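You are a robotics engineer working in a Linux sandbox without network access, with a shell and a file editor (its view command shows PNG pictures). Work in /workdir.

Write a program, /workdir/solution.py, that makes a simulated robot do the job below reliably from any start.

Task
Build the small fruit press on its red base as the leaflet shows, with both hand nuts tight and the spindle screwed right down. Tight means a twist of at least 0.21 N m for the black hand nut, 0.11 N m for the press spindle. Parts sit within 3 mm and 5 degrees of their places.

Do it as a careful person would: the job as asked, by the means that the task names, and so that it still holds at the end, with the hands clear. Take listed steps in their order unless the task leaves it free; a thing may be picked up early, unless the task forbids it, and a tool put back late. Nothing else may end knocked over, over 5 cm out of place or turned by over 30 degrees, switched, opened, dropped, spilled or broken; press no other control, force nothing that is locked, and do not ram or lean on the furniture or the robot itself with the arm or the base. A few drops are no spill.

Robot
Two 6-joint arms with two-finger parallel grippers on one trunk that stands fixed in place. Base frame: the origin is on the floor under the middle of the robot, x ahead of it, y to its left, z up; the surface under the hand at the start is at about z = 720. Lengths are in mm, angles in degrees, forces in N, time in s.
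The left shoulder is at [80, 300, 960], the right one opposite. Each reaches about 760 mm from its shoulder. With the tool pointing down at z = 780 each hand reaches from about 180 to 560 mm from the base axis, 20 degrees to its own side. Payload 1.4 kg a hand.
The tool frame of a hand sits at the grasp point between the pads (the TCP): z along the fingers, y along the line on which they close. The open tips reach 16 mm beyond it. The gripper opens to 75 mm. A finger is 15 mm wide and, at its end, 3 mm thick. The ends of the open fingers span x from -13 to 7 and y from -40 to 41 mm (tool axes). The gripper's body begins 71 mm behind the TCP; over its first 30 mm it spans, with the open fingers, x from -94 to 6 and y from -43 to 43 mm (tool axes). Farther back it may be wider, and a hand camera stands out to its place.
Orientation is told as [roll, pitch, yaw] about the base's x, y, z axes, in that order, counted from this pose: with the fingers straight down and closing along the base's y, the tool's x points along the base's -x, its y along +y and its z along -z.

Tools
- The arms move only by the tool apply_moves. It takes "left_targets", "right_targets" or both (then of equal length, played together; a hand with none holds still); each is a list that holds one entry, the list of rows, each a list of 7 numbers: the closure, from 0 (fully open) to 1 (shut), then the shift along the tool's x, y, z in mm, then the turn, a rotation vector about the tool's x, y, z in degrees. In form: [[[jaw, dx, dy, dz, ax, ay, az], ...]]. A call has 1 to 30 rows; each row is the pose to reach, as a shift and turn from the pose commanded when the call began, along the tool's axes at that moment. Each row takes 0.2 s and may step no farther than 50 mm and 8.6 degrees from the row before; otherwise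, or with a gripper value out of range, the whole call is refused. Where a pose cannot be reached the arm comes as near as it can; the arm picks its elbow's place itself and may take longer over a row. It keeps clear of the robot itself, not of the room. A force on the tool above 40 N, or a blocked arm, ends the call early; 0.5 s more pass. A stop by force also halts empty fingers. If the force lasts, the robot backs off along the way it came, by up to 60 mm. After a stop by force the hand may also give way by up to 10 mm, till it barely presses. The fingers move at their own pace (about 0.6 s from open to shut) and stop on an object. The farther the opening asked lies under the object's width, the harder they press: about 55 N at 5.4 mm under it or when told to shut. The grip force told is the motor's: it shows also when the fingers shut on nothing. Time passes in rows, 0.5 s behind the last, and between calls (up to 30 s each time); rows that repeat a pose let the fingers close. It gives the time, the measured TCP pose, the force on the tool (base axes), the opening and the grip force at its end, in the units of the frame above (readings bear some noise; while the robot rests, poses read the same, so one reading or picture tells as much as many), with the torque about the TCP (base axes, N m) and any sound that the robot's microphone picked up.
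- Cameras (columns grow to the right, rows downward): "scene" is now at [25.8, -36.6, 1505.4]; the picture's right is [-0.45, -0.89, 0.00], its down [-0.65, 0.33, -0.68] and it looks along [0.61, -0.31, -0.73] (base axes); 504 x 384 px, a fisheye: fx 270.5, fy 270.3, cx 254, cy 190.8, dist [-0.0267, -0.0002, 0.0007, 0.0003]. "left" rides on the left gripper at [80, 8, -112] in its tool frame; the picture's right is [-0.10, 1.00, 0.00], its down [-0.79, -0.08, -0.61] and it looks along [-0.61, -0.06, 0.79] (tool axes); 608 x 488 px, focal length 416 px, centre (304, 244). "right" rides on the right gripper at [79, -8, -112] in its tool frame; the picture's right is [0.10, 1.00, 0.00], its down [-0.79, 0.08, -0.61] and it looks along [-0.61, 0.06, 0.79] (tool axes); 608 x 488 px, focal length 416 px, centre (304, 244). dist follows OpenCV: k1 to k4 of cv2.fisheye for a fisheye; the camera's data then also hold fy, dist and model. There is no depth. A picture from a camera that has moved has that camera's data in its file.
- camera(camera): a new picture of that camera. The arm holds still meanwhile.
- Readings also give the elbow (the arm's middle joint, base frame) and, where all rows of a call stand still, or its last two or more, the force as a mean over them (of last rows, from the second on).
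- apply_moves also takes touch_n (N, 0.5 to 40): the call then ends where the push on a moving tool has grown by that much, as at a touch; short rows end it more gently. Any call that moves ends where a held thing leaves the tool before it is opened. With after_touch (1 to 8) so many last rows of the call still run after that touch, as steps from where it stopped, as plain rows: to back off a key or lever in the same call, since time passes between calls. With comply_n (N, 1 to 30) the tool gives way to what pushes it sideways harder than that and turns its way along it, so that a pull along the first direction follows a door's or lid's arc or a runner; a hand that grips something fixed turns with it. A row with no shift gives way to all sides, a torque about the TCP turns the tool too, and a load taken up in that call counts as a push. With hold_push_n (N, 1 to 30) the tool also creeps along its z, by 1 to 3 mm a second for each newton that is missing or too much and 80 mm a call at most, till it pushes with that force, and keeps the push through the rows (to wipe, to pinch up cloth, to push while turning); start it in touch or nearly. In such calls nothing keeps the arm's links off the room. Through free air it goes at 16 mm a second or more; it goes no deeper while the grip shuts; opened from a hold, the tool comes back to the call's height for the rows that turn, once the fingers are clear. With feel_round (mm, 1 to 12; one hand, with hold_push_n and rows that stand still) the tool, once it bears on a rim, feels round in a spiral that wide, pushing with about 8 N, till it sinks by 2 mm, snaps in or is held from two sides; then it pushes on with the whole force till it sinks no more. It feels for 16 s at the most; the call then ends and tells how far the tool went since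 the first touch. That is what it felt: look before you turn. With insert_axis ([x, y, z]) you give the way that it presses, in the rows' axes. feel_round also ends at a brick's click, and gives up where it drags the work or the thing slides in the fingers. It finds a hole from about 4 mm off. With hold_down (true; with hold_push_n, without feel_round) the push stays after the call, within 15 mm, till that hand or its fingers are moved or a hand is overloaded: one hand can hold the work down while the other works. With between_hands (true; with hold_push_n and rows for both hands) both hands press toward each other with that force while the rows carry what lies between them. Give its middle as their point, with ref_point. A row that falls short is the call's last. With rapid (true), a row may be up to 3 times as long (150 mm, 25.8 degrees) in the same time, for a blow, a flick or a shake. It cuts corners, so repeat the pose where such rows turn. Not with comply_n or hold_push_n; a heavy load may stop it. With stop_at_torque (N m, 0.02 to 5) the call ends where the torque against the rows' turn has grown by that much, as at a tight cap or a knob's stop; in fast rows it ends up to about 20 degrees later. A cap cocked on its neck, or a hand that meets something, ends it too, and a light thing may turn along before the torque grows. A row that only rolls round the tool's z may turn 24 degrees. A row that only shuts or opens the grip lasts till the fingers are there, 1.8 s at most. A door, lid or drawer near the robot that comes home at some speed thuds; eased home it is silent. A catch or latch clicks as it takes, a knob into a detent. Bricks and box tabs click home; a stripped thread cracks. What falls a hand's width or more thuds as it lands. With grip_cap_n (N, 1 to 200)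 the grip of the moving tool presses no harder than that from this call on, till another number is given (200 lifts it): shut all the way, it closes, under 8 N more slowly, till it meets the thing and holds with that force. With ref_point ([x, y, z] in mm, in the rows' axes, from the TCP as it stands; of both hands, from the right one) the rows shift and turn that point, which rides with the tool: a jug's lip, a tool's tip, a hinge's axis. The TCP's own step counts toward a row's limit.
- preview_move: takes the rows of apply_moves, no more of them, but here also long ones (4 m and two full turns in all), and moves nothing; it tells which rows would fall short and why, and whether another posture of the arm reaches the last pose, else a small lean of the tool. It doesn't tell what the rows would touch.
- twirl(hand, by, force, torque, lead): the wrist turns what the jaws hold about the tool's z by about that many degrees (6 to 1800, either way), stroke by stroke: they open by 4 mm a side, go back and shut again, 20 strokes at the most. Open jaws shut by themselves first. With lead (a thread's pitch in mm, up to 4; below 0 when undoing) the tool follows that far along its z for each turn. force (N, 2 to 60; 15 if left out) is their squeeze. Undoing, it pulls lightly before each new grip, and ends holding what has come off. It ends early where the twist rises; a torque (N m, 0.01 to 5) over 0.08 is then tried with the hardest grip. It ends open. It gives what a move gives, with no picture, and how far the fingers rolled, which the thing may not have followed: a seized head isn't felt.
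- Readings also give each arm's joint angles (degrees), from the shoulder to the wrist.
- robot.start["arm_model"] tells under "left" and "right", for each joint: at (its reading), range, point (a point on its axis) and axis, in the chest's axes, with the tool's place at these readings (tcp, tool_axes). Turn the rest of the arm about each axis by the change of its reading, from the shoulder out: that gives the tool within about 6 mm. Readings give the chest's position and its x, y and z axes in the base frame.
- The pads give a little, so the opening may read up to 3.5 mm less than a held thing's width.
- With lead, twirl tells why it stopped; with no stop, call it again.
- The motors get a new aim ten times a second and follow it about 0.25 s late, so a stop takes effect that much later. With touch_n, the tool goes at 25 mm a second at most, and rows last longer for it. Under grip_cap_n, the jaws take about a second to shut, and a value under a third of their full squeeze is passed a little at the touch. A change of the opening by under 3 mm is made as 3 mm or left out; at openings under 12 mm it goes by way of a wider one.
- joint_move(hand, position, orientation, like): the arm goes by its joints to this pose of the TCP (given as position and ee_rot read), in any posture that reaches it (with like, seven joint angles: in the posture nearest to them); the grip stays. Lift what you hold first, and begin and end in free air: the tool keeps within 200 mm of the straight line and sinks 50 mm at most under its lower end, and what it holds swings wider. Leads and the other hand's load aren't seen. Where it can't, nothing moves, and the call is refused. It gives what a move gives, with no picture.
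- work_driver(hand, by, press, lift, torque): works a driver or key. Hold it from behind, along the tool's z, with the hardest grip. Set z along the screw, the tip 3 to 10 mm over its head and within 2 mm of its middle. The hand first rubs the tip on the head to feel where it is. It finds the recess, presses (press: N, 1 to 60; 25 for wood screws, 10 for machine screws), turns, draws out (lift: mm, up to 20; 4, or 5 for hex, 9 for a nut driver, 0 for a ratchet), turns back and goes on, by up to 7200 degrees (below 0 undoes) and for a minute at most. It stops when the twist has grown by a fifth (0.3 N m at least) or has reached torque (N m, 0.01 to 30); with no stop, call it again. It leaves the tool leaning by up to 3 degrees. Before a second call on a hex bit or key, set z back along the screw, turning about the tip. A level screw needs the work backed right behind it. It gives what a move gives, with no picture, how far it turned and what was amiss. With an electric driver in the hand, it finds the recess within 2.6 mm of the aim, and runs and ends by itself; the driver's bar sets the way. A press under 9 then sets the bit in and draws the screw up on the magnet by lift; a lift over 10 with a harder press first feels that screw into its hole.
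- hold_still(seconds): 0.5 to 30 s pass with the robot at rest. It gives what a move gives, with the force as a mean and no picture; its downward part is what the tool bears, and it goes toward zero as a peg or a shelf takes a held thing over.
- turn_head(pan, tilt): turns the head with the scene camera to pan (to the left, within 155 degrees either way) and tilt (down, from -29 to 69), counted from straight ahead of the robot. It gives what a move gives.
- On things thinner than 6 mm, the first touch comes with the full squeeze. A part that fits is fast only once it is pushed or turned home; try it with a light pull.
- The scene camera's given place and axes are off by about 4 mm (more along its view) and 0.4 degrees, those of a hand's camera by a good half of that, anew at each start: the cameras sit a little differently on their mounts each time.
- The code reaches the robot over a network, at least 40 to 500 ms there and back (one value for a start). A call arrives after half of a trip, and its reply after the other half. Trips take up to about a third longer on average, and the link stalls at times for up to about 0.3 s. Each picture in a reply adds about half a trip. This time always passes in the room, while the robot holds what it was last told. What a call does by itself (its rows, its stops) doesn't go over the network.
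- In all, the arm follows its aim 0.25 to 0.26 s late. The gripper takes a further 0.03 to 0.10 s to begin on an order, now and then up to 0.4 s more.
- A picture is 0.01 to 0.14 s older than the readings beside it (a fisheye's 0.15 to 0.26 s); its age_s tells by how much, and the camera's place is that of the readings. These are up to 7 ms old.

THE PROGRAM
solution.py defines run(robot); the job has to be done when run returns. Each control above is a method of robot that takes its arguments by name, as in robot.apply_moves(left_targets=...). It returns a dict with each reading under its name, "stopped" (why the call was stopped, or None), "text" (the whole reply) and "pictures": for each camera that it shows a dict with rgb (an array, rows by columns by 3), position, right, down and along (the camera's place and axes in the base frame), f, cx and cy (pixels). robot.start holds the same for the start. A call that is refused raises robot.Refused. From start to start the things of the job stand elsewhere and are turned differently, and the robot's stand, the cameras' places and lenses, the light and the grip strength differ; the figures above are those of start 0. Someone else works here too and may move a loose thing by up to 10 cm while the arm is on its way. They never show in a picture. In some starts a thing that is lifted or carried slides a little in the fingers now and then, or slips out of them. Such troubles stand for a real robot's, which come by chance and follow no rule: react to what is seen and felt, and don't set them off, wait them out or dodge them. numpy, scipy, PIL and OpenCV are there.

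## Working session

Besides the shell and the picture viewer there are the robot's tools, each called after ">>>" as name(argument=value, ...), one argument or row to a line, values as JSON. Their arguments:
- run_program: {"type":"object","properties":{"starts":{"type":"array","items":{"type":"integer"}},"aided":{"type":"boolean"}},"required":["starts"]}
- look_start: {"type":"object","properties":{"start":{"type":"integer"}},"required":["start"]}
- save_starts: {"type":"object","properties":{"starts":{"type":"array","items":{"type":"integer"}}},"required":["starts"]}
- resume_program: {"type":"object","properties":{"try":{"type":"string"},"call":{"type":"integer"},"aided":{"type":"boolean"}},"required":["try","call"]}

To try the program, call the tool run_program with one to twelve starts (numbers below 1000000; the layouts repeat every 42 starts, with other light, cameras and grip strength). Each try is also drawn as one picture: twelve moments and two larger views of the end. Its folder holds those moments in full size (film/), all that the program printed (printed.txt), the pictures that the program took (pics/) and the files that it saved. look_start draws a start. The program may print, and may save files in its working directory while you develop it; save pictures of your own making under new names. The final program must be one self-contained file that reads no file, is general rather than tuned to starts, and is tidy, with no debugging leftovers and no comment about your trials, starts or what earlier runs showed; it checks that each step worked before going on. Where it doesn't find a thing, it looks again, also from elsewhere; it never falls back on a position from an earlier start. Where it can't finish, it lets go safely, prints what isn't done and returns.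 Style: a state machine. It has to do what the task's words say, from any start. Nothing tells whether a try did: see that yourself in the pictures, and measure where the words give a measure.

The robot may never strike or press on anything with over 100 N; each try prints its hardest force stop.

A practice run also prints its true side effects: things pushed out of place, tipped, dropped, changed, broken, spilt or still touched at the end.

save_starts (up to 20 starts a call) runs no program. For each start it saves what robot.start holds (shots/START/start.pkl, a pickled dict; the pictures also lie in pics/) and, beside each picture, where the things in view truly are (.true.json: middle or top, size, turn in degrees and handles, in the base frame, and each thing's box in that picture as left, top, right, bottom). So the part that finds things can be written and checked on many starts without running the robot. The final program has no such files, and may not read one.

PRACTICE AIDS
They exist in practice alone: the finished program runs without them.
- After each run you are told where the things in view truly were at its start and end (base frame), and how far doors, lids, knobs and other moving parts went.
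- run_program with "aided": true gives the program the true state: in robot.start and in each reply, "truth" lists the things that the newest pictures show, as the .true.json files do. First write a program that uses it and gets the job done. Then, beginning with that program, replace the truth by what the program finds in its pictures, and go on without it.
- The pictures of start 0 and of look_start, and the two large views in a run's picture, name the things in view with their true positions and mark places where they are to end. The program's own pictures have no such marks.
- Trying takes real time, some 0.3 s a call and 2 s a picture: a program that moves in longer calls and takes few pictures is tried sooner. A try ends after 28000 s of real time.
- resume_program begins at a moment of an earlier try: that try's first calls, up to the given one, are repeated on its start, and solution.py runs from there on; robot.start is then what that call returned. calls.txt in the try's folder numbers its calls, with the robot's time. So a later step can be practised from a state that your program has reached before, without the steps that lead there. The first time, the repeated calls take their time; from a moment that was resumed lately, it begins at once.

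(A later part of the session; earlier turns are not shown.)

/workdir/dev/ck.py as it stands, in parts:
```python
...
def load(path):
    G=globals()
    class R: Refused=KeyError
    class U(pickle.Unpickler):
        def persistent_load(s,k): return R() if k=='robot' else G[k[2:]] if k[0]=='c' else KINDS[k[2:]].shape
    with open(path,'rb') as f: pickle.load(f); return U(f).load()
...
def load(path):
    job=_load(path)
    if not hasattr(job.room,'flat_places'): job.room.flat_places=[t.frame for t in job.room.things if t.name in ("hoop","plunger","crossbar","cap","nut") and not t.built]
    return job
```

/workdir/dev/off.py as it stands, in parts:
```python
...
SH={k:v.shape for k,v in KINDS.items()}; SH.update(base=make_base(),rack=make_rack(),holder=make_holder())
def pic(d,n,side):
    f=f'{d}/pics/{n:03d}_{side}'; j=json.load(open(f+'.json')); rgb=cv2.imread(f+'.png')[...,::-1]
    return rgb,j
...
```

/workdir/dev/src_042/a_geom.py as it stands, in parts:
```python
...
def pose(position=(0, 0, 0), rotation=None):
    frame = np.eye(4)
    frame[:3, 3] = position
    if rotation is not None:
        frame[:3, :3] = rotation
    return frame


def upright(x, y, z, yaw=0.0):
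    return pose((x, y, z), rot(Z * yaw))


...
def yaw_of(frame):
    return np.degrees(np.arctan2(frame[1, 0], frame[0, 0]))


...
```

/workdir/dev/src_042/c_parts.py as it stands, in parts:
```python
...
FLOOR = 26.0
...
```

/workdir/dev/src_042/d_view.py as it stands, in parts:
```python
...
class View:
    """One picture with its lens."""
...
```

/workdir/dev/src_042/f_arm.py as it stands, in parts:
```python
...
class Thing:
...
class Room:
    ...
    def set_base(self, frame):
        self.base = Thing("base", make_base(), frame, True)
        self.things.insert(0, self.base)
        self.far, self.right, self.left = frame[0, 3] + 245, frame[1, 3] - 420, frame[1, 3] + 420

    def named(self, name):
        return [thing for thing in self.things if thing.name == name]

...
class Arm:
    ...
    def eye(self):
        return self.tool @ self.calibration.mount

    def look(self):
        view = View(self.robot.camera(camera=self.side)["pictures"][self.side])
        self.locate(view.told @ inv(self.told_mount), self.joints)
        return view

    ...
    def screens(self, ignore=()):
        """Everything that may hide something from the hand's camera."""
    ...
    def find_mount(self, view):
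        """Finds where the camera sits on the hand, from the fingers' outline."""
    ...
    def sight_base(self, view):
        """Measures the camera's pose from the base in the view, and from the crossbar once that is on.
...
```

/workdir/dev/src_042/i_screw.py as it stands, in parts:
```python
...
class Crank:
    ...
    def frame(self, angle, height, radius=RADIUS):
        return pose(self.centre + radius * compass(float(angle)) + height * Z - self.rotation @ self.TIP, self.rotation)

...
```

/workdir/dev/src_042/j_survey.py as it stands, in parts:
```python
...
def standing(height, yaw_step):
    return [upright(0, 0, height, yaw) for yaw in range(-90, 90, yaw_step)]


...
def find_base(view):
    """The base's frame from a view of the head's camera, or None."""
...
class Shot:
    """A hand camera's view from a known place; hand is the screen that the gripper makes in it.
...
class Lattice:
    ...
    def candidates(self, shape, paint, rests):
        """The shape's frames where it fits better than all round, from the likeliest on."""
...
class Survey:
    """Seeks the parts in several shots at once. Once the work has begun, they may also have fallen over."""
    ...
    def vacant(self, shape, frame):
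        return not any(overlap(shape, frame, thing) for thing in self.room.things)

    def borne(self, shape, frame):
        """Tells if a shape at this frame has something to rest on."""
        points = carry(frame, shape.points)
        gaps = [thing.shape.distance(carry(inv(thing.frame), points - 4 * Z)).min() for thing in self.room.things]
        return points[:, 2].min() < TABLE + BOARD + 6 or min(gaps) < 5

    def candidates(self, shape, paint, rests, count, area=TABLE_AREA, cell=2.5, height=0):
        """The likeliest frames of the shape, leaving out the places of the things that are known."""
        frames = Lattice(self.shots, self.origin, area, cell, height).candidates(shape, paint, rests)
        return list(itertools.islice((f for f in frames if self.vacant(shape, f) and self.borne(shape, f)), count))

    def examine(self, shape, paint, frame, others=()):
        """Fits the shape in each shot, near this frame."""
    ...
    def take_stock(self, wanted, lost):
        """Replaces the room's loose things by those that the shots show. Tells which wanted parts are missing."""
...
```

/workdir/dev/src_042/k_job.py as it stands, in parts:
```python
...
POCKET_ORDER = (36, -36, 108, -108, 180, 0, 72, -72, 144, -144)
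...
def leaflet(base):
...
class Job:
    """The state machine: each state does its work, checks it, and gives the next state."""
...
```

```bash
cd /workdir; ls runs/042_start78 | head; ls runs/042_start78/pics | wc -l; tail -230 runs/042_start78/calls.txt | cut -c1-150 | awk 'NR%1==0' | head -150; cat dev/fs.py
```

```text
calls.txt
film
film.png
pics
printed.txt
solution.py
432
507 1002.7 s camera
508 1005.7 s apply_moves
509 1005.7 s camera
510 1008.5 s apply_moves
511 1008.6 s camera
512 1012.0 s apply_moves
513 1016.1 s apply_moves
514 1016.2 s camera
515 1018.9 s apply_moves
516 1019.0 s camera
517 1021.6 s apply_moves
518 1021.6 s camera
519 1024.1 s apply_moves
520 1024.2 s camera
521 1026.7 s apply_moves
522 1026.8 s camera
523 1059.8 s apply_moves
524 1063.5 s apply_moves
525 1063.6 s camera
526 1066.5 s apply_moves
527 1066.6 s camera
528 1069.7 s apply_moves
529 1069.8 s camera
530 1072.3 s apply_moves
531 1072.4 s camera
532 1076.1 s apply_moves
533 1081.1 s apply_moves
534 1082.0 s apply_moves
535 1082.1 s camera
536 1085.2 s apply_moves
537 1085.2 s camera
538 1088.5 s apply_moves
539 1088.6 s camera
540 1091.5 s apply_moves
541 1091.6 s camera
542 1094.1 s apply_moves
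543 1094.2 s camera
544 1125.4 s apply_moves
545 1128.5 s apply_moves
546 1128.6 s camera
547 1130.6 s apply_moves
548 1130.7 s camera
549 1131.8 s apply_moves
550 1132.8 s apply_moves
551 1134.0 s apply_moves
552 1136.0 s apply_moves
553 1137.6 s apply_moves
554 1141.9 s apply_moves
555 1143.2 s apply_moves
556 1144.4 s apply_moves
557 1147.9 s apply_moves
558 1148.0 s camera
559 1150.7 s apply_moves
560 1150.8 s camera
561 1153.6 s apply_moves
562 1153.7 s camera
563 1156.2 s apply_moves
564 1156.3 s camera
565 1159.8 s apply_moves
566 1163.9 s apply_moves
567 1164.1 s camera
568 1166.9 s apply_moves
569 1167.0 s camera
570 1169.4 s apply_moves
571 1169.5 s camera
572 1171.9 s apply_moves
573 1172.0 s camera
574 1174.6 s apply_moves
575 1174.7 s camera
576 1207.9 s apply_moves
577 1212.7 s apply_moves
578 1212.8 s camera
579 1215.6 s apply_moves
580 1215.7 s camera
581 1218.7 s apply_moves
582 1218.8 s camera
583 1221.5 s apply_moves
584 1221.6 s camera
585 1224.9 s apply_moves
586 1229.0 s apply_moves
587 1229.1 s camera
588 1231.9 s apply_moves
589 1232.0 s camera
590 1234.8 s apply_moves
591 1234.9 s camera
592 1237.4 s apply_moves
593 1237.5 s camera
594 1240.2 s apply_moves
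595 1240.2 s camera
596 1273.2 s apply_moves
597 1276.9 s apply_moves
598 1277.0 s camera
599 1279.8 s apply_moves
600 1279.8 s camera
601 1282.8 s apply_moves
602 1282.9 s camera
603 1285.3 s apply_moves
604 1285.4 s camera
605 1288.9 s apply_moves
606 1293.8 s apply_moves
607 1294.8 s apply_moves
608 1294.8 s camera
609 1297.8 s apply_moves
610 1297.9 s camera
611 1301.1 s apply_moves
612 1301.2 s camera
613 1304.0 s apply_moves
614 1304.1 s camera
615 1306.5 s apply_moves
616 1306.7 s camera
617 1338.1 s apply_moves
618 1341.1 s apply_moves
619 1341.2 s camera
620 1343.3 s apply_moves
621 1343.3 s camera
622 1345.3 s apply_moves
623 1346.7 s apply_moves
624 1348.5 s apply_moves
625 1355.4 s apply_moves
626 1355.5 s camera
627 1357.2 s apply_moves
628 1357.9 s apply_moves
629 1361.5 s apply_moves
630 1361.6 s camera
631 1363.3 s apply_moves
632 1365.1 s apply_moves
633 1366.3 s apply_moves
634 1367.5 s apply_moves
635 1368.7 s apply_moves
636 1370.2 s apply_moves
637 1371.4 s apply_moves
638 1372.6 s apply_moves
639 1373.8 s apply_moves
640 1375.0 s apply_moves
641 1376.0 s apply_moves
642 1377.3 s apply_moves
643 1379.5 s apply_moves
644 1379.5 s camera
645 1381.1 s apply_moves
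646 1384.8 s apply_moves
647 1384.9 s camera
648 1386.9 s apply_moves
649 1387.0 s camera
650 1389.0 s apply_moves
651 1390.2 s apply_moves
652 1392.2 s apply_moves
653 1397.2 s apply_moves
654 1397.3 s camera
655 1399.1 s apply_moves
656 1402.7 s apply_moves
import sys,cv2,glob,numpy as np
# fs.py cols scale run_start:n,n,n ...   (n = fNNN overlay; pN = pics/N)
cols,sc=int(sys.argv[1]),float(sys.argv[2]); ims=[]
for a in sys.argv[3:]:
    r,ns=a.split(':'); run,st=r.split('_'); d=f'/workdir/runs/{run}_start{st}'
    for n in ns.split(','):
        f=glob.glob(f'{d}/pics/{int(n[1:]):03d}_*.png' if n[0]=='p' else f'{d}/f{int(n):03d}_*')[0]; im=cv2.imread(f)
        if n[0]=='p' and 'scene' not in f: im=im[::-1,::-1]
        im=cv2.resize(im,(int(1216*sc),int(976*sc)),interpolation=cv2.INTER_AREA); cv2.putText(im,st+' '+f.split('/')[-1],(4,14),0,0.5,(0,255,255),1); ims.append(im)
while len(ims)%cols: ims.append(ims[0]*0)
cv2.imwrite('/workdir/dev/m.png',np.vstack([np.hstack(ims[i:i+cols]) for i in range(0,len(ims),cols)]))
```

View /workdir/runs/042_start78/film.png

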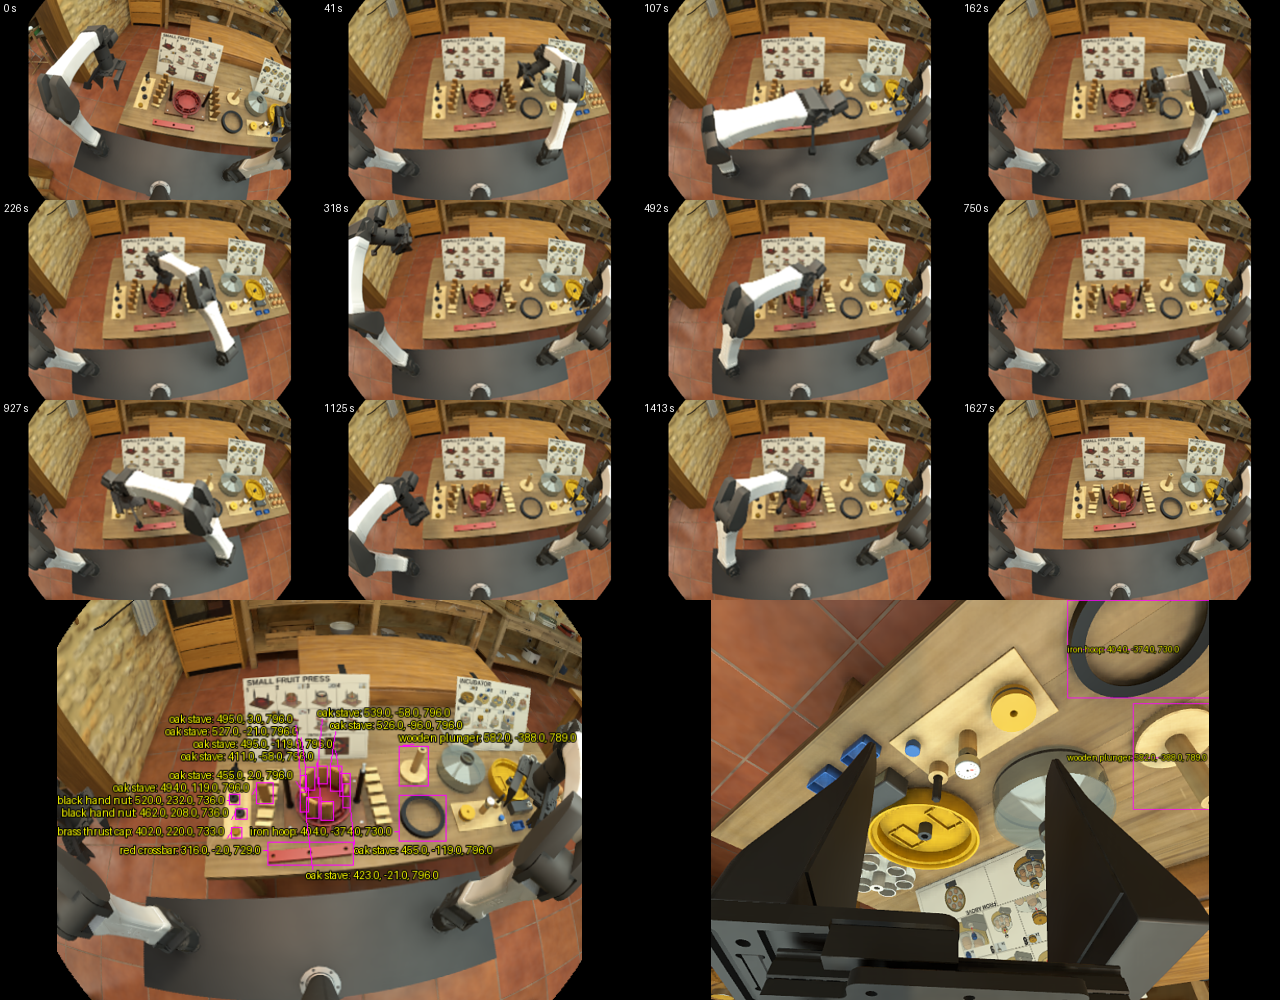

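```bash
cd /workdir && ls runs/042_start78/pics | grep png | tr '\n' ' ' | sed 's/.png//g'; echo; cat runs/042_start78/pics/$(ls runs/042_start78/pics | grep json | tail -1); grep -n camera runs/042_start78/calls.txt | awk '{printf "%s@%s ", $1, $2}' | sed 's/[0-9]*://g' | tr ' ' '\n' | tail -130 | tr '\n' ' '
```

```text
000_left 000_right 000_scene 003_scene 005_left 008_left 011_left 013_left 017_right 020_right 022_right 025_right 033_right 035_right 038_right 040_right 044_left 047_left 049_left 052_left 054_left 057_left 061_left 063_left 065_left 068_left 073_right 075_right 078_right 080_right 082_right 085_right 087_right 091_right 093_right 100_right 104_right 119_right 122_right 125_right 131_right 134_right 149_right 154_right 156_right 165_right 168_right 178_right 186_right 201_right 208_left 210_left 217_left 222_left 225_left 229_left 242_right 244_right 253_right 257_right 272_right 277_left 279_left 289_left 291_left 295_left 305_left 307_left 313_left 317_left 330_left 337_right 339_right 356_right 358_right 360_right 362_right 365_left 367_left 370_left 372_left 374_left 378_right 380_right 382_right 384_right 387_left 389_left 391_left 393_left 395_left 399_right 401_right 403_right 405_right 409_left 411_left 413_left 415_left 417_left 422_right 424_right 429_right 433_right 446_right 450_right 452_right 457_right 461_right 464_right 475_right 477_right 482_right 486_right 500_right 506_left 508_left 519_left 521_left 523_left 527_right 530_right 532_right 534_right 536_right 538_right 540_right 543_left 545_left 547_left 549_left 551_left 555_right 557_right 559_right 561_right 564_left 566_left 568_left 570_left 572_left 576_right 578_right 580_right 582_right 586_left 588_left 590_left 592_left 594_left 598_left 600_left 610_right 612_right 614_right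 616_right 619_left 621_left 623_left 625_left 627_left 631_right 633_right 635_right 637_right 640_left 642_left 644_left 646_left 648_left 652_right 654_right 656_right 658_right 662_left 664_left 666_left 668_left 670_left 674_left 676_left 681_left 685_left 699_left 702_left 704_left 709_left 712_left 727_left 733_right 735_right 737_right 739_right 742_left 744_left 746_left 748_left 750_left 754_right 756_right 758_right 760_right 763_left 765_left 767_left 769_left 771_left 774_right 776_right 778_right 780_right 785_left 787_left 789_left 791_left 793_left 
{"position": [247.9, 351.9, 1053.2], "right": [0.9483, 0.3154, 0.0331], "down": [0.2109, -0.7054, 0.6767], "along": [0.2369, -0.6348, -0.7355], "f": 415.7, "cx": 304.0, "cy": 244.0, "age_s": 0.018}344@638.7 346@641.6 348@644.2 350@646.6 352@649.2 355@686.0 357@689.0 359@692.0 361@694.6 365@704.1 367@707.1 369@710.4 371@713.2 373@715.8 377@755.2 379@757.3 384@765.8 388@772.1 401@788.5 404@793.8 406@795.9 411@805.6 415@811.7 418@823.8 428@837.9 430@840.0 435@851.6 439@857.9 453@874.9 458@886.4 460@888.4 471@909.5 473@912.8 475@916.2 479@926.7 481@929.5 483@931.2 485@934.7 487@937.6 489@940.4 491@943.2 494@950.9 496@953.8 498@956.5 500@959.0 502@961.7 505@999.9 507@1002.7 509@1005.7 511@1008.6 514@1016.2 516@1019.0 518@1021.6 520@1024.2 522@1026.8 525@1063.6 527@1066.6 529@1069.8 531@1072.4 535@1082.1 537@1085.2 539@1088.6 541@1091.6 543@1094.2 546@1128.6 548@1130.7 558@1148.0 560@1150.8 562@1153.7 564@1156.3 567@1164.1 569@1167.0 571@1169.5 573@1172.0 575@1174.7 578@1212.8 580@1215.7 582@1218.8 584@1221.6 587@1229.1 589@1232.0 591@1234.9 593@1237.5 595@1240.2 598@1277.0 600@1279.8 602@1282.9 604@1285.4 608@1294.8 610@1297.9 612@1301.2 614@1304.1 616@1306.7 619@1341.2 621@1343.3 626@1355.5 630@1361.6 644@1379.5 647@1384.9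 649@1387.0 654@1397.3 657@1402.8 671@1420.5 677@1432.6 679@1435.6 681@1438.6 683@1441.3 686@1449.2 688@1452.1 690@1454.7 692@1457.3 694@1460.0 697@1498.2 699@1501.1 701@1504.3 703@1507.3 706@1514.8 708@1517.7 710@1520.4 712@1523.0 714@1525.5 717@1562.3 719@1565.3 721@1568.4 723@1571.0 727@1580.5 729@1583.6 731@1587.0 733@1589.9 735@1592.6 
```

```bash
cd /workdir && cat dev/j1.py dev/devlog.py; cat dev/q20.py; cat mk.sh
```

```text
KIND={'oak stave':'stave','iron hoop':'hoop','wooden plunger':'plunger','brass thrust cap':'cap','black hand nut':'nut','red crossbar':'crossbar','press spindle':'spindle'}
MID={'stave':50,'hoop':10,'plunger':69.5,'cap':7,'crossbar':9,'nut':10,'spindle':37}
def brief(T): return [(KIND.get(t['name'],t['name']),*map(int,t['centre']),int(t['yaw']),t['tilt']) for t in T]
_look=Arm.look; SHOTS=[]; LOOKS=[]
def off(room): return np.r_[(475,-58)-room.base.frame[:2,3],0]
def look(self):
    v=_look(self); r=self.robot
    LOOKS.append(dict(n=r.n,side=self.side,tool=self.tool,mount=self.calibration.mount,opening=self.opening,load=self.load and self.load.name,as_taken=self.load and self.as_taken,truth=r.last.get('truth',[]),things=[(t.name,t.frame,t.built,t is self.load) for t in self.room.things],f=_N[0]+1,joints=self.joints))
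    if len(LOOKS)%10==0: DUMP('looks.pkl',LOOKS)
    if self.load:
        c=carry(self.tool@self.in_hand,Z*MID[self.load.name])+off(self.room); T=[t for t in r.last.get('truth',[]) if KIND.get(t['name'])==self.load.name]
        if T: t=min(T,key=lambda t:np.linalg.norm(t['centre']-c)); LOG('  HELD',t['centre']-c,t['tilt'],'est',lean_of(self.tool@self.in_hand),'op',self.opening)
    return v
Arm.look=look
def SHOT(a):
    SHOTS.append(dict(tag=_ST[0],side=a.side,pic=a.robot.last['pictures'][a.side],eye=a.eye,mount=a.calibration.mount,opening=a.opening,truth=a.robot.last.get('truth',[]),things=[(t.name,t.frame,t.built) for t in a.room.things]))
_ST=[0]
def STOCK(job,missing):
    DUMP('shots%d.pkl'%_ST[0],SHOTS); T=[t for s in SHOTS for t in s['truth']]; SHOTS.clear(); _ST[0]+=1; E=[]
    for t in job.room.things:
        if t.name in MID and not t.built:
            D=[q['centre']-carry(t.frame,MID[t.name]*Z)-off(job.room) for q in T if KIND.get(q['name'])==t.name]; E.append((t.name[:3],*map(int,t.frame[:3,3]),int(min(np.linalg.norm(D,axis=1))) if D else -1))
    LOG('STOCK missing',missing,E)
    if missing: LOG('  TRUE',sorted(set(brief([t for t in T if KIND.get(t['name']) in missing]))))
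_recover=Job.recover
def recover(self):
    if _tm.time()-_T0>4000 or len(self.troubles)>7: LOG('CAP'); return self.give_up
    return _recover(self)
Job.recover=recover
def run(robot):
    job=Job(Counting(robot)); job.run(job.find_base); DUMP('looks.pkl',LOOKS); print('left',len(job.steps),'troubles',len(job.troubles)); LOG('END',len(job.steps),job.troubles)
import pickle as _pk, time as _tm
np.set_printoptions(precision=2,suppress=True,linewidth=220)
_T0=_tm.time()
def LOG(*a):
    with open('log.txt','a') as f: print('%.0f'%(_tm.time()-_T0),*[round(float(x),2) if isinstance(x,(float,np.floating)) else x for x in a],file=f)
def DUMP(name,o): _pk.dump(o,open(name,'wb'))
_N=[0]
def SHOW(name,view,fit,sc=2):
    im=cv2.resize((255*(view.rgb[...,::-1]/255).clip(0,1)**0.7).astype('u1'),None,fx=sc,fy=sc,interpolation=cv2.INTER_CUBIC); P=[]
    for t in fit.traces():
        t.scan(3); pl,w=t.match(np.zeros(len(t.points)),0.7); P+=list(t.pixels)
        for p,ww in zip(t.pixels,w): cv2.circle(im,tuple(np.round(((p+0.5)*sc-0.5)*8).astype(int)),10,(0,255,0) if ww>0.3 else (255,0,255),-1,cv2.LINE_AA,3)
    if view.bend is None: im=im[::-1,::-1]
    _N[0]+=1; cv2.imwrite('f%03d_%s.jpg'%(_N[0],name),im,[cv2.IMWRITE_JPEG_QUALITY,85])
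    with open('log.txt','a') as f: print('      -> f%03d'%_N[0],file=f)
import io as _io, base64 as _b64
class Counting:
    def __init__(s,r,n=0): s.r=r; s.n=n; s.start=r.start; s.Refused=r.Refused; s.truth=[]; s.t=0
    def __getattr__(s,k):
        v=getattr(s.r,k)
        def f(**kw):
            s.n+=1; out=v(**kw); s.last=out; s.t=out.get('t',s.t)
            if out.get('truth'): s.truth=out['truth']
            for l in out['text'].split('\n'):
                if l.strip() and not l.startswith(('stops so far','left_','right_','chest','head','t:','left joints allow','right joints allow')) and k!='camera' and 'truth' not in l[:8]: LOG('  TEXT',s.n,l[:200])
            return out
        return f
def SAVE(name,robot,state):
    G=globals()
    class P(_pk.Pickler):
        def persistent_id(s,o):
            if o is robot: return 'robot'
            if isinstance(o,type) and G.get(o.__name__) is o and o.__module__==Thing.__module__: return 'c:'+o.__name__
            for k,v in KINDS.items():
                if o is v.shape: return 's:'+k
    with open(name+'.pkl','wb') as f: _pk.dump(robot.n,f); P(f).dump(state)
    LOG('CHECKPOINT',name,'call',robot.n,'t',robot.t)
def LOAD(path,robot):
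    G=globals()
    class U(_pk.Unpickler):
        def persistent_load(s,k): return robot if k=='robot' else G[k[2:]] if k[0]=='c' else KINDS[k[2:]].shape
    with open(path,'rb') as f: robot.n=_pk.load(f); return U(f).load()
def TRUE(robot,word):
    LOG('  TRUTH',[(t['name'][-6:],t['centre'],t['foot_top_z'],t['yaw'],t['tilt']) for t in robot.truth if word in t['name']])
# hoop offset against the base in the pictures of a clean run: q20.py run_start first last
from off import *
run,st=sys.argv[1].split('_'); d=f'/workdir/runs/{run}_start{st}'; lo,hi=int(sys.argv[2]),int(sys.argv[3]); ims=[]
B=upright(475,-58.2,720); H=B@pose((FLOOR+82.7)*Z); stv=make_stave()
class S: pass
shape=Shape(); b=make_base()
P=sorted(glob.glob(d+'/pics/*.png'),key=lambda p:int(p.rsplit('/',1)[1].split('_')[0]))
for p in P:
    n=int(p.rsplit('/',1)[1].split('_')[0])
    if not lo<=n<=hi: continue
    j=json.load(open(p[:-4]+'.json')); rgb=cv2.imread(p)[...,::-1]
    v=View(dict(rgb=rgb,f=415.7,cx=304,cy=244,**{k:j[k] for k in('position','right','down','along')})); eye=v.told
    if np.linalg.norm(eye[:2,3]-(475,-58))>330: continue
    hand=[(make_gripper(40),inv(pose((80,8 if 'left' in p else -8,-112),np.array([[-.1,1,0],[-.79,-.08,-.61],[-.61,-.06,.79]] if 'left' in p else [[.1,1,0],[-.79,.08,-.61],[-.61,.06,.79]]).T)),3)]
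    sc=lambda e:hand+[(stv,inv(e)@B@upright(0,0,FLOOR,a)@pose(64*X),1.5) for a in range(0,360,36)]
    f=Fit(v,[SH['hoop'],b],lambda x:[inv(eye@twist(x))@H@pose((*x[6:8],0)),inv(eye@twist(x))@B],[10,10,10,4,4,4,3,3],hand)
    s=f.search(70,[(0,0,z,0,0,r,0,0) for r in(-4,-2,0,2,4) for z in(-12,0,12)])
    for it in range(3): f.screens=sc(eye@twist(f.x)); f.refine((6,4,3) if it<2 else (2,1.5,.8,.6))
    print(p.split('/')[-1],f.x[6:],f.found,f.share,f.x[:6],flush=True); ims.append(cv2.resize(draw(v,f.traces()),(608,488)))
if len(sys.argv)>4: sheet(ims[:9],3)
#!/bin/bash
# mk.sh extra-files... : builds solution.py from src/*.py and dev extras
cd /workdir; cat src/*.py "$@" > solution.py; python3 -m pyflakes solution.py 2>/dev/null | head; python3 -m py_compile solution.py
```

```bash
cd /workdir && python3 dev/fs.py 4 0.33 042_78:p337,p339,p393,p395,p506,p508,p519,p521,p523,p598,p600,p674
```

```text
(no output)
```

View /workdir/dev/m.png

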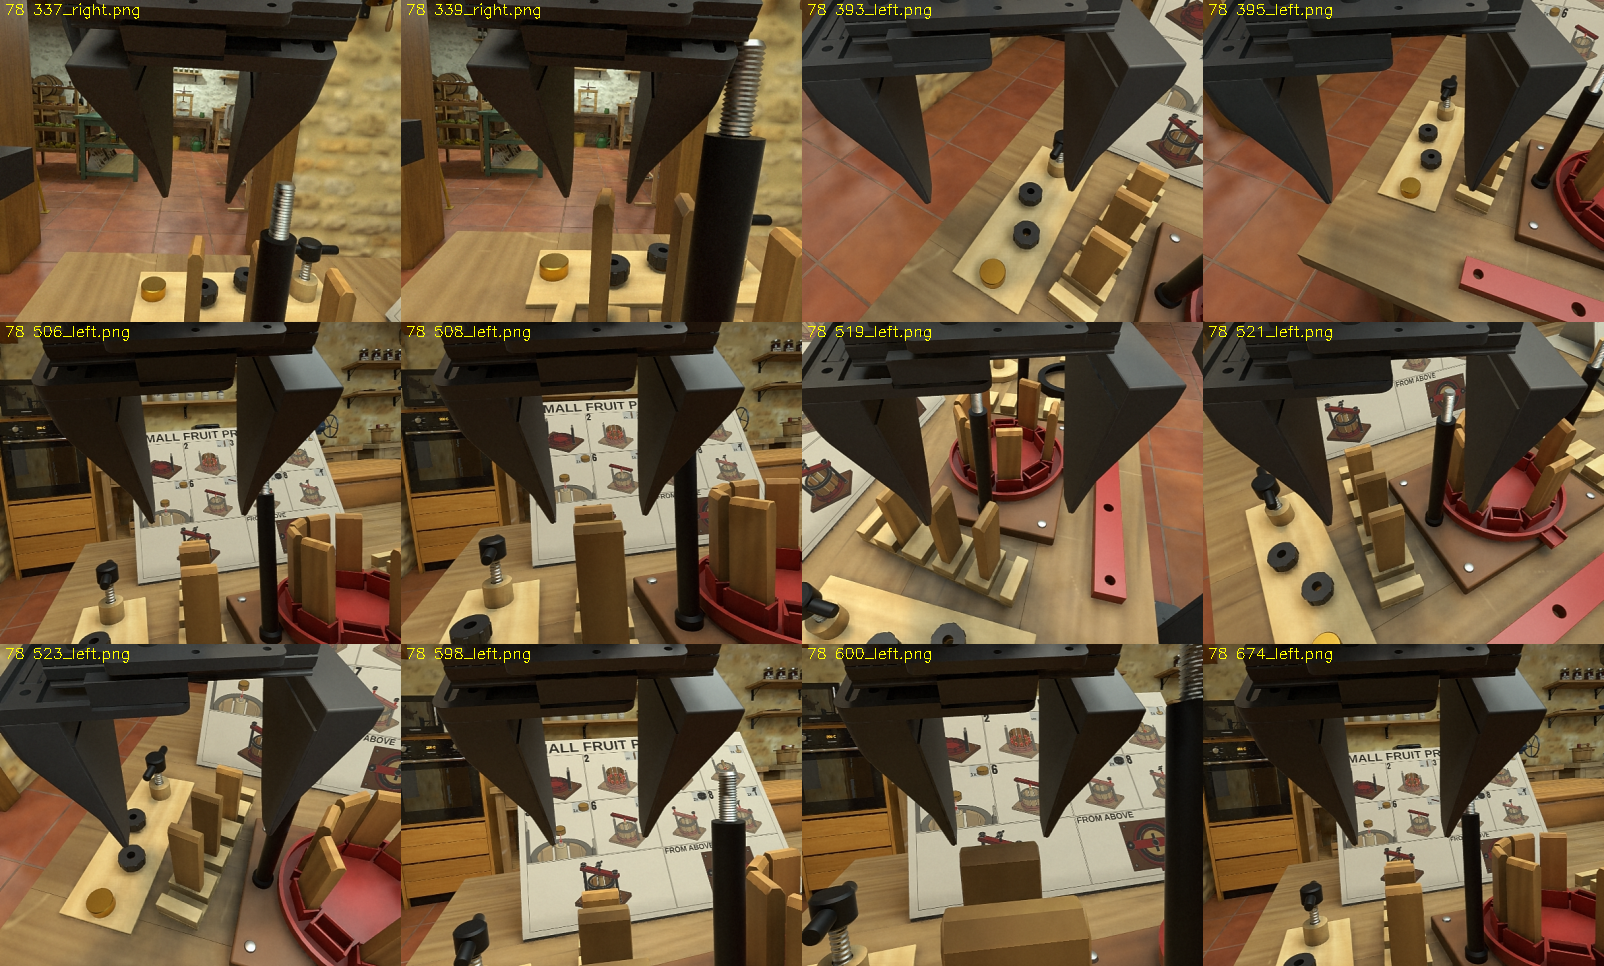

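```bash
cd /workdir && sed -n 285,345p runs/042_start78/calls.txt | awk '{printf "%s@%s:%s ", $1,$2,substr($4,1,3)}'; python3 dev/fs.py 4 0.33 042_78:p277,p279,p289,p291,p295,p305,p307,p313,p317,p330,p365,p367
```

```text
285@507.2:app 286@508.4:app 287@509.6:app 288@510.6:app 289@511.8:app 290@513.8:app 291@513.9:cam 292@520.1:app 293@520.9:app 294@522.1:app 295@526.8:app 296@528.0:app 297@528.1:cam 298@530.1:app 299@530.2:cam 300@532.2:app 301@533.8:app 302@535.4:app 303@537.0:app 304@538.1:app 305@539.1:app 306@540.1:app 307@541.3:app 308@543.3:app 309@545.2:app 310@549.9:app 311@551.3:app 312@552.7:app 313@553.9:app 314@557.3:app 315@557.4:cam 316@560.2:app 317@560.3:cam 318@563.1:app 319@563.2:cam 320@565.8:app 321@565.8:cam 322@569.4:app 323@573.5:app 324@573.5:cam 325@576.6:app 326@576.7:cam 327@579.1:app 328@579.2:cam 329@581.7:app 330@581.8:cam 331@584.4:app 332@584.5:cam 333@617.7:app 334@622.3:app 335@622.4:cam 336@625.2:app 337@625.3:cam 338@628.2:app 339@628.3:cam 340@631.1:app 341@631.2:cam 342@634.6:app 343@638.6:app 344@638.7:cam 345@641.5:app 
```

View /workdir/dev/m.png

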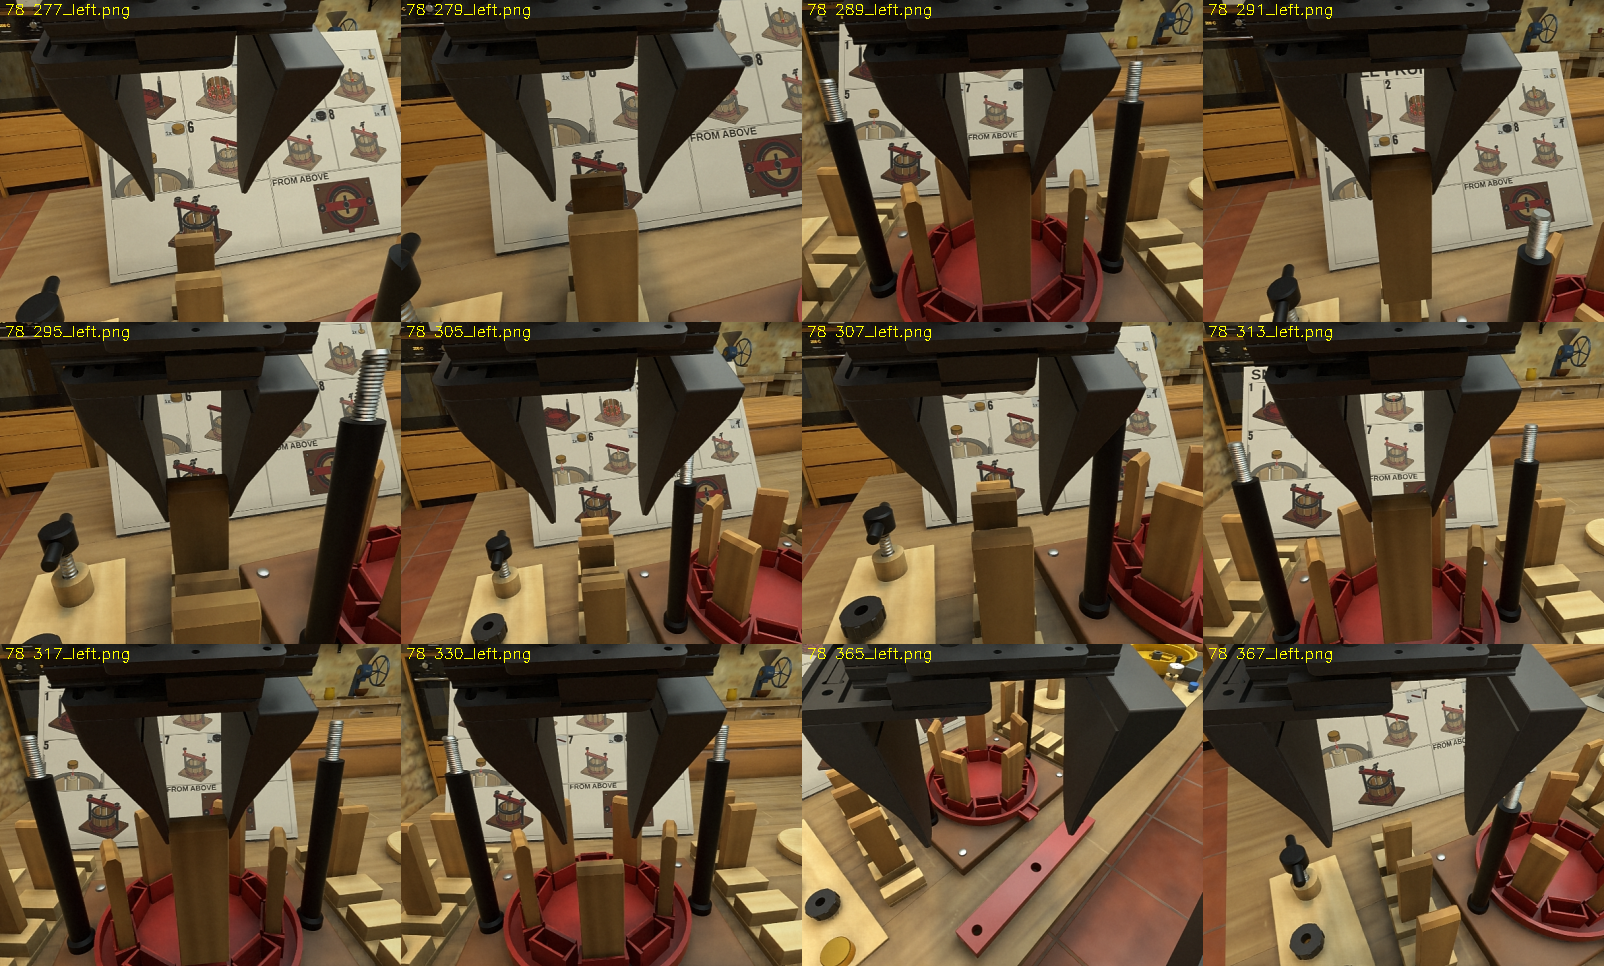

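>>> save_starts(
  starts=[78],
)

```text
shots/78: start.pkl, pics/000_scene.true.json, pics/000_right.true.json, pics/000_left.true.json
```

```bash
cd /workdir && cat dev/off.py dev/core.py; cat runs/042_start78/pics/003_scene.json
```

```text
from core import *
import json
def SHOW(*a): pass
KIND={'oak stave':'stave','iron hoop':'hoop','wooden plunger':'plunger','brass thrust cap':'cap','black hand nut':'nut','red crossbar':'crossbar','press spindle':'spindle'}
MID={'stave':50,'hoop':10,'plunger':69.5,'cap':7,'crossbar':9,'nut':10,'spindle':37}
SH={k:v.shape for k,v in KINDS.items()}; SH.update(base=make_base(),rack=make_rack(),holder=make_holder())
def pic(d,n,side):
    f=f'{d}/pics/{n:03d}_{side}'; j=json.load(open(f+'.json')); rgb=cv2.imread(f+'.png')[...,::-1]
    return rgb,j
def looks(pat):
    for f in sorted(glob.glob(f'/workdir/runs/{pat}/looks.pkl')):
        d=f.rsplit('/',1)[0]
        P=[p for p in sorted(glob.glob(d+'/pics/*.png'),key=lambda p:int(p.rsplit('/',1)[1].split('_')[0])) if 'scene' not in p and '/000_' not in p]
        for L,p in zip(pickle.load(open(f,'rb')),P):
            assert L['side'] in p,(p,L['n']); L['dir']=d; L['st']=d.split('start')[1]; L['png']=p; yield L
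def viewof(L): return mkview(cv2.imread(L['png'])[...,::-1])
def screens_of(L,eye,skip,load=None):
    hand=inv(L['mount']); S=[(make_gripper(L['opening']),hand,1.5)]
    for n,fr,built,isload in L['things']:
        if n in SH and not skip(n,built,isload): S.append((SH[n],hand@L['as_taken'] if isload else inv(eye)@fr,1.5))
    return S
import sys,glob,pickle; sys.path.insert(0,'/workdir/dev')
for _f in sorted(glob.glob('/workdir/src/*.py')): exec(compile(open(_f).read(),_f,'exec'))
exec(open('/workdir/dev/parts_p.py').read())
np.set_printoptions(precision=2,suppress=True,linewidth=200)
def LOG(*a): pass
def mkview(rgb):
    return View(dict(rgb=rgb,f=415.7,cx=304,cy=244,position=(0,0,0),right=X,down=Y,along=Z))
def draw(view,traces,sc=2,g=0.7):
    im=cv2.resize((255*(view.rgb[...,::-1]/255).clip(0,1)**g).astype('u1'),None,fx=sc,fy=sc,interpolation=cv2.INTER_CUBIC)
    for t in traces:
        t.scan(3); pl,w=t.match(np.zeros(len(t.points)),0.7)
        for p,ww in zip(t.pixels,w): cv2.circle(im,tuple(np.round(((p+0.5)*sc-0.5)*8).astype(int)),8,(0,255,0) if ww>0.3 else (255,0,255),-1,cv2.LINE_AA,3)
    return im[::-1,::-1].copy() if view.bend is None else im
def crop(view,traces,sc=3,size=150,g=0.7):
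    im=draw(view,traces,sc,g); p=np.vstack([t.pixels for t in traces]); c=(p.min(0)+p.max(0))/2 if len(p) else np.array([300,240])
    if view.bend is None: c=np.array([view.width,view.height])-c
    return cv2.getRectSubPix(im,(int(size*sc),int(size*sc)),tuple(map(float,c*sc)))
def sheet(ims,cols,name='/workdir/dev/m.png'):
    ims=list(ims)
    while len(ims)%cols: ims.append(ims[0]*0)
    cv2.imwrite(name,np.vstack([np.hstack(ims[i:i+cols]) for i in range(0,len(ims),cols)]))
{"position": [23.4, -6.0, 1491.0], "right": [-0.0859, -0.9963, 0.0], "down": [-0.844, 0.0727, -0.5314], "along": [0.5294, -0.0456, -0.8471], "f": 270.5, "cx": 254.0, "cy": 190.8, "fy": 270.3, "dist": [-0.0267, -0.0002, 0.0007, 0.0003], "model": "fisheye", "age_s": 0.174}
```

```bash
cd /workdir/dev && cat > rp.py <<'EOF'
# offline replay of a clean run's pictures: rig(run,start) -> job with calibrated arms
from off import *
def SHOT(*a): pass
class Fake:
    class Refused(Exception): pass
    def __init__(s,d,st): s.d=d; s.start=pickle.load(open(f'/workdir/shots/{st}/start.pkl','rb')); s.n=0
    def picture(s,n,side):
        rgb,j=pic(s.d,n,side); return dict(j,rgb=rgb)
    def camera(s,camera): return dict(pictures={camera:s.picture(s.n,camera)})
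def numbers(d): return [(int(p.rsplit('/',1)[1].split('_')[0]),p.rsplit('_',1)[1][:-4]) for p in sorted(glob.glob(d+'/pics/*.png'),key=lambda p:int(p.rsplit('/',1)[1].split('_')[0]))]
def see(job,n,opening=75):
    side=dict(numbers(job.robot.d))[n]; arm=job.arms[side=='right']; job.robot.n=n; arm.opening=opening; arm.bias=np.eye(4)
    arm.joints=arm.chain.rest; v=arm.look(); arm.slop=0; return arm,v
def rig(run,st,last=68):
    d=f'/workdir/runs/{run}_start{st}'; r=Fake(d,st); job=Job(r)
    base=find_base(View(r.picture(3,'scene'))); job.room.set_base(base); job.steps=leaflet(base)
    for n,side in numbers(d):
        if 3<n<=last:
            arm,v=see(job,n)
            if arm.calibration.mount is not arm.told_mount or arm.find_mount(v): arm.sight_base(v)
    return job
def shots_of(job,ns):
    out=[]
    for n in ns:
        arm,v=see(job,n); ok=arm.sight_base(v); out.append(Shot(v,arm.eye,arm.screens()[0])); out[-1].n=n
    return out
EOF
cat > r1.py <<'EOF'
from rp import *
job=rig('042',78,93); room=job.room; B=room.base.frame; o=np.r_[(475,-58)-B[:2,3],0]; print(B[:3,3],o)
S0=shots_of(job,[33,35,38,40,44,47,49,52,54])
print(Survey(room,S0,False).take_stock([s.name for s in job.steps],[]))
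print([(t.name,(t.frame[:3,3]+o).round()) for t in room.things])
racks=room.named('rack'); print([yaw_of(r.frame) for r in racks])
for a in POCKET_ORDER:
    if a!=144+72 and a!=-144: room.things.append(Thing('stave',SH['stave'],B@upright(0,0,FLOOR,a)@pose(64*X),True))
for ns in ([733,735,737,739,742,744,746,748,750],[754,756,758,760,763,765,767,769,771],[774,776,778,780,785,787,789,791,793]):
    S=shots_of(job,ns); sv=Survey(room,S,True)
    print(sv.take_stock(['stave','hoop'],[]),[(t.name,(t.frame[:3,3]+o).round()) for t in room.things if not t.built])
    T=upright(494-o[0],119-o[1],746,-9); m=sv.examine(SH['stave'],wooden,T); print(' truth',m.share,m.merit,m.frame[:3,3]+o,sv.vacant(SH['stave'],T),sv.borne(SH['stave'],T))
    for f in sv.candidates(SH['stave'],wooden,standing(26,10),4): m=sv.examine(SH['stave'],wooden,f); print('  cand',f[:3,3]+o,round(yaw_of(f)),m.share,m.merit)
EOF
time python3 r1.py
```

```text
[475.91 -51.92 720.  ] [-0.91 -6.08  0.  ]
[]
[('base', array([475., -58., 720.])), ('robot', array([-1., -6.,  0.])), ('rack', array([516., 115., 720.])), ('stave', array([431., 128., 728.])), ('stave', array([473., 122., 728.])), ('stave', array([516., 115., 728.])), ('stave', array([558., 108., 728.])), ('stave', array([601., 102., 728.])), ('rack', array([ 493., -230.,  720.])), ('stave', array([ 407., -234.,  728.])), ('stave', array([ 450., -232.,  728.])), ('stave', array([ 493., -230.,  728.])), ('stave', array([ 536., -228.,  728.])), ('stave', array([ 579., -227.,  728.])), ('crossbar', array([315.,  -2., 719.])), ('hoop', array([ 404., -373.,  720.])), ('plunger', array([ 582., -387.,  720.])), ('nut', array([519., 233., 726.])), ('nut', array([462., 208., 726.])), ('spindle', array([591., 221., 726.])), ('cap', array([402., 220., 726.])), ('holder',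 array([591., 221., 726.]))]
[np.float64(-8.829699537373212), np.float64(2.430320388877605)]
[] [('rack', array([515., 115., 720.])), ('rack', array([ 492., -230.,  720.])), ('hoop', array([ 404., -374.,  720.])), ('stave', array([ 316., -108.,  742.])), ('holder', array([591., 221., 726.]))]
 truth 0.9388379204892966 295.0 [493.99 119.4  745.14] True True
  cand [570. 217. 746.] 80 0.4005655430468595 -179.93869852599195
  cand [ 517.5 -268.   746. ] 10 0.3164251207729469 -275.5
  cand [632.5  99.5 746. ] -40 0.4033292190042444 -87.21886783272925
  cand [ 477.5 -270.5  746. ] 10 0.28941176470588237 -312.0
[] [('rack', array([514., 114., 720.])), ('rack', array([ 492., -229.,  720.])), ('hoop', array([ 405., -373.,  720.])), ('stave', array([ 606., -386.,  719.])), ('holder', array([591., 221., 726.]))]
 truth 0.9385964912280702 307.5 [493.96 119.8  745.12] True True
  cand [507.5 154.5 746. ] -10 0.4558011049723757 -112.5
  cand [562.5 212.  746. ] 70 0.43333333333333335 -94.5
  cand [502.5 139.5 746. ] -90 0.38441558441558443 -189.5
  cand [590. 222. 746.] 0 0.32335329341317365 -97.5
['stave'] [('rack', array([ 491., -227.,  720.])), ('rack', array([514., 113., 720.])), ('hoop', array([ 404., -373.,  720.])), ('holder', array([591., 221., 726.]))]
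 truth 0.9507389162561576 374.0 [493.83 119.8  745.3 ] True True
  cand [582.5 257.  746. ] -20 0.3407079646017699 -128.5
  cand [592.5 234.5 746. ] 80 0.41825095057034223 -101.5
  cand [572.5 229.5 746. ] -10 0.376 -122.0
  cand [610. 227. 746.] 80 0.2833273445921667 -173.58695652173915
real	2m9.943s
user	2m21.157s
sys	0m5.164s
```

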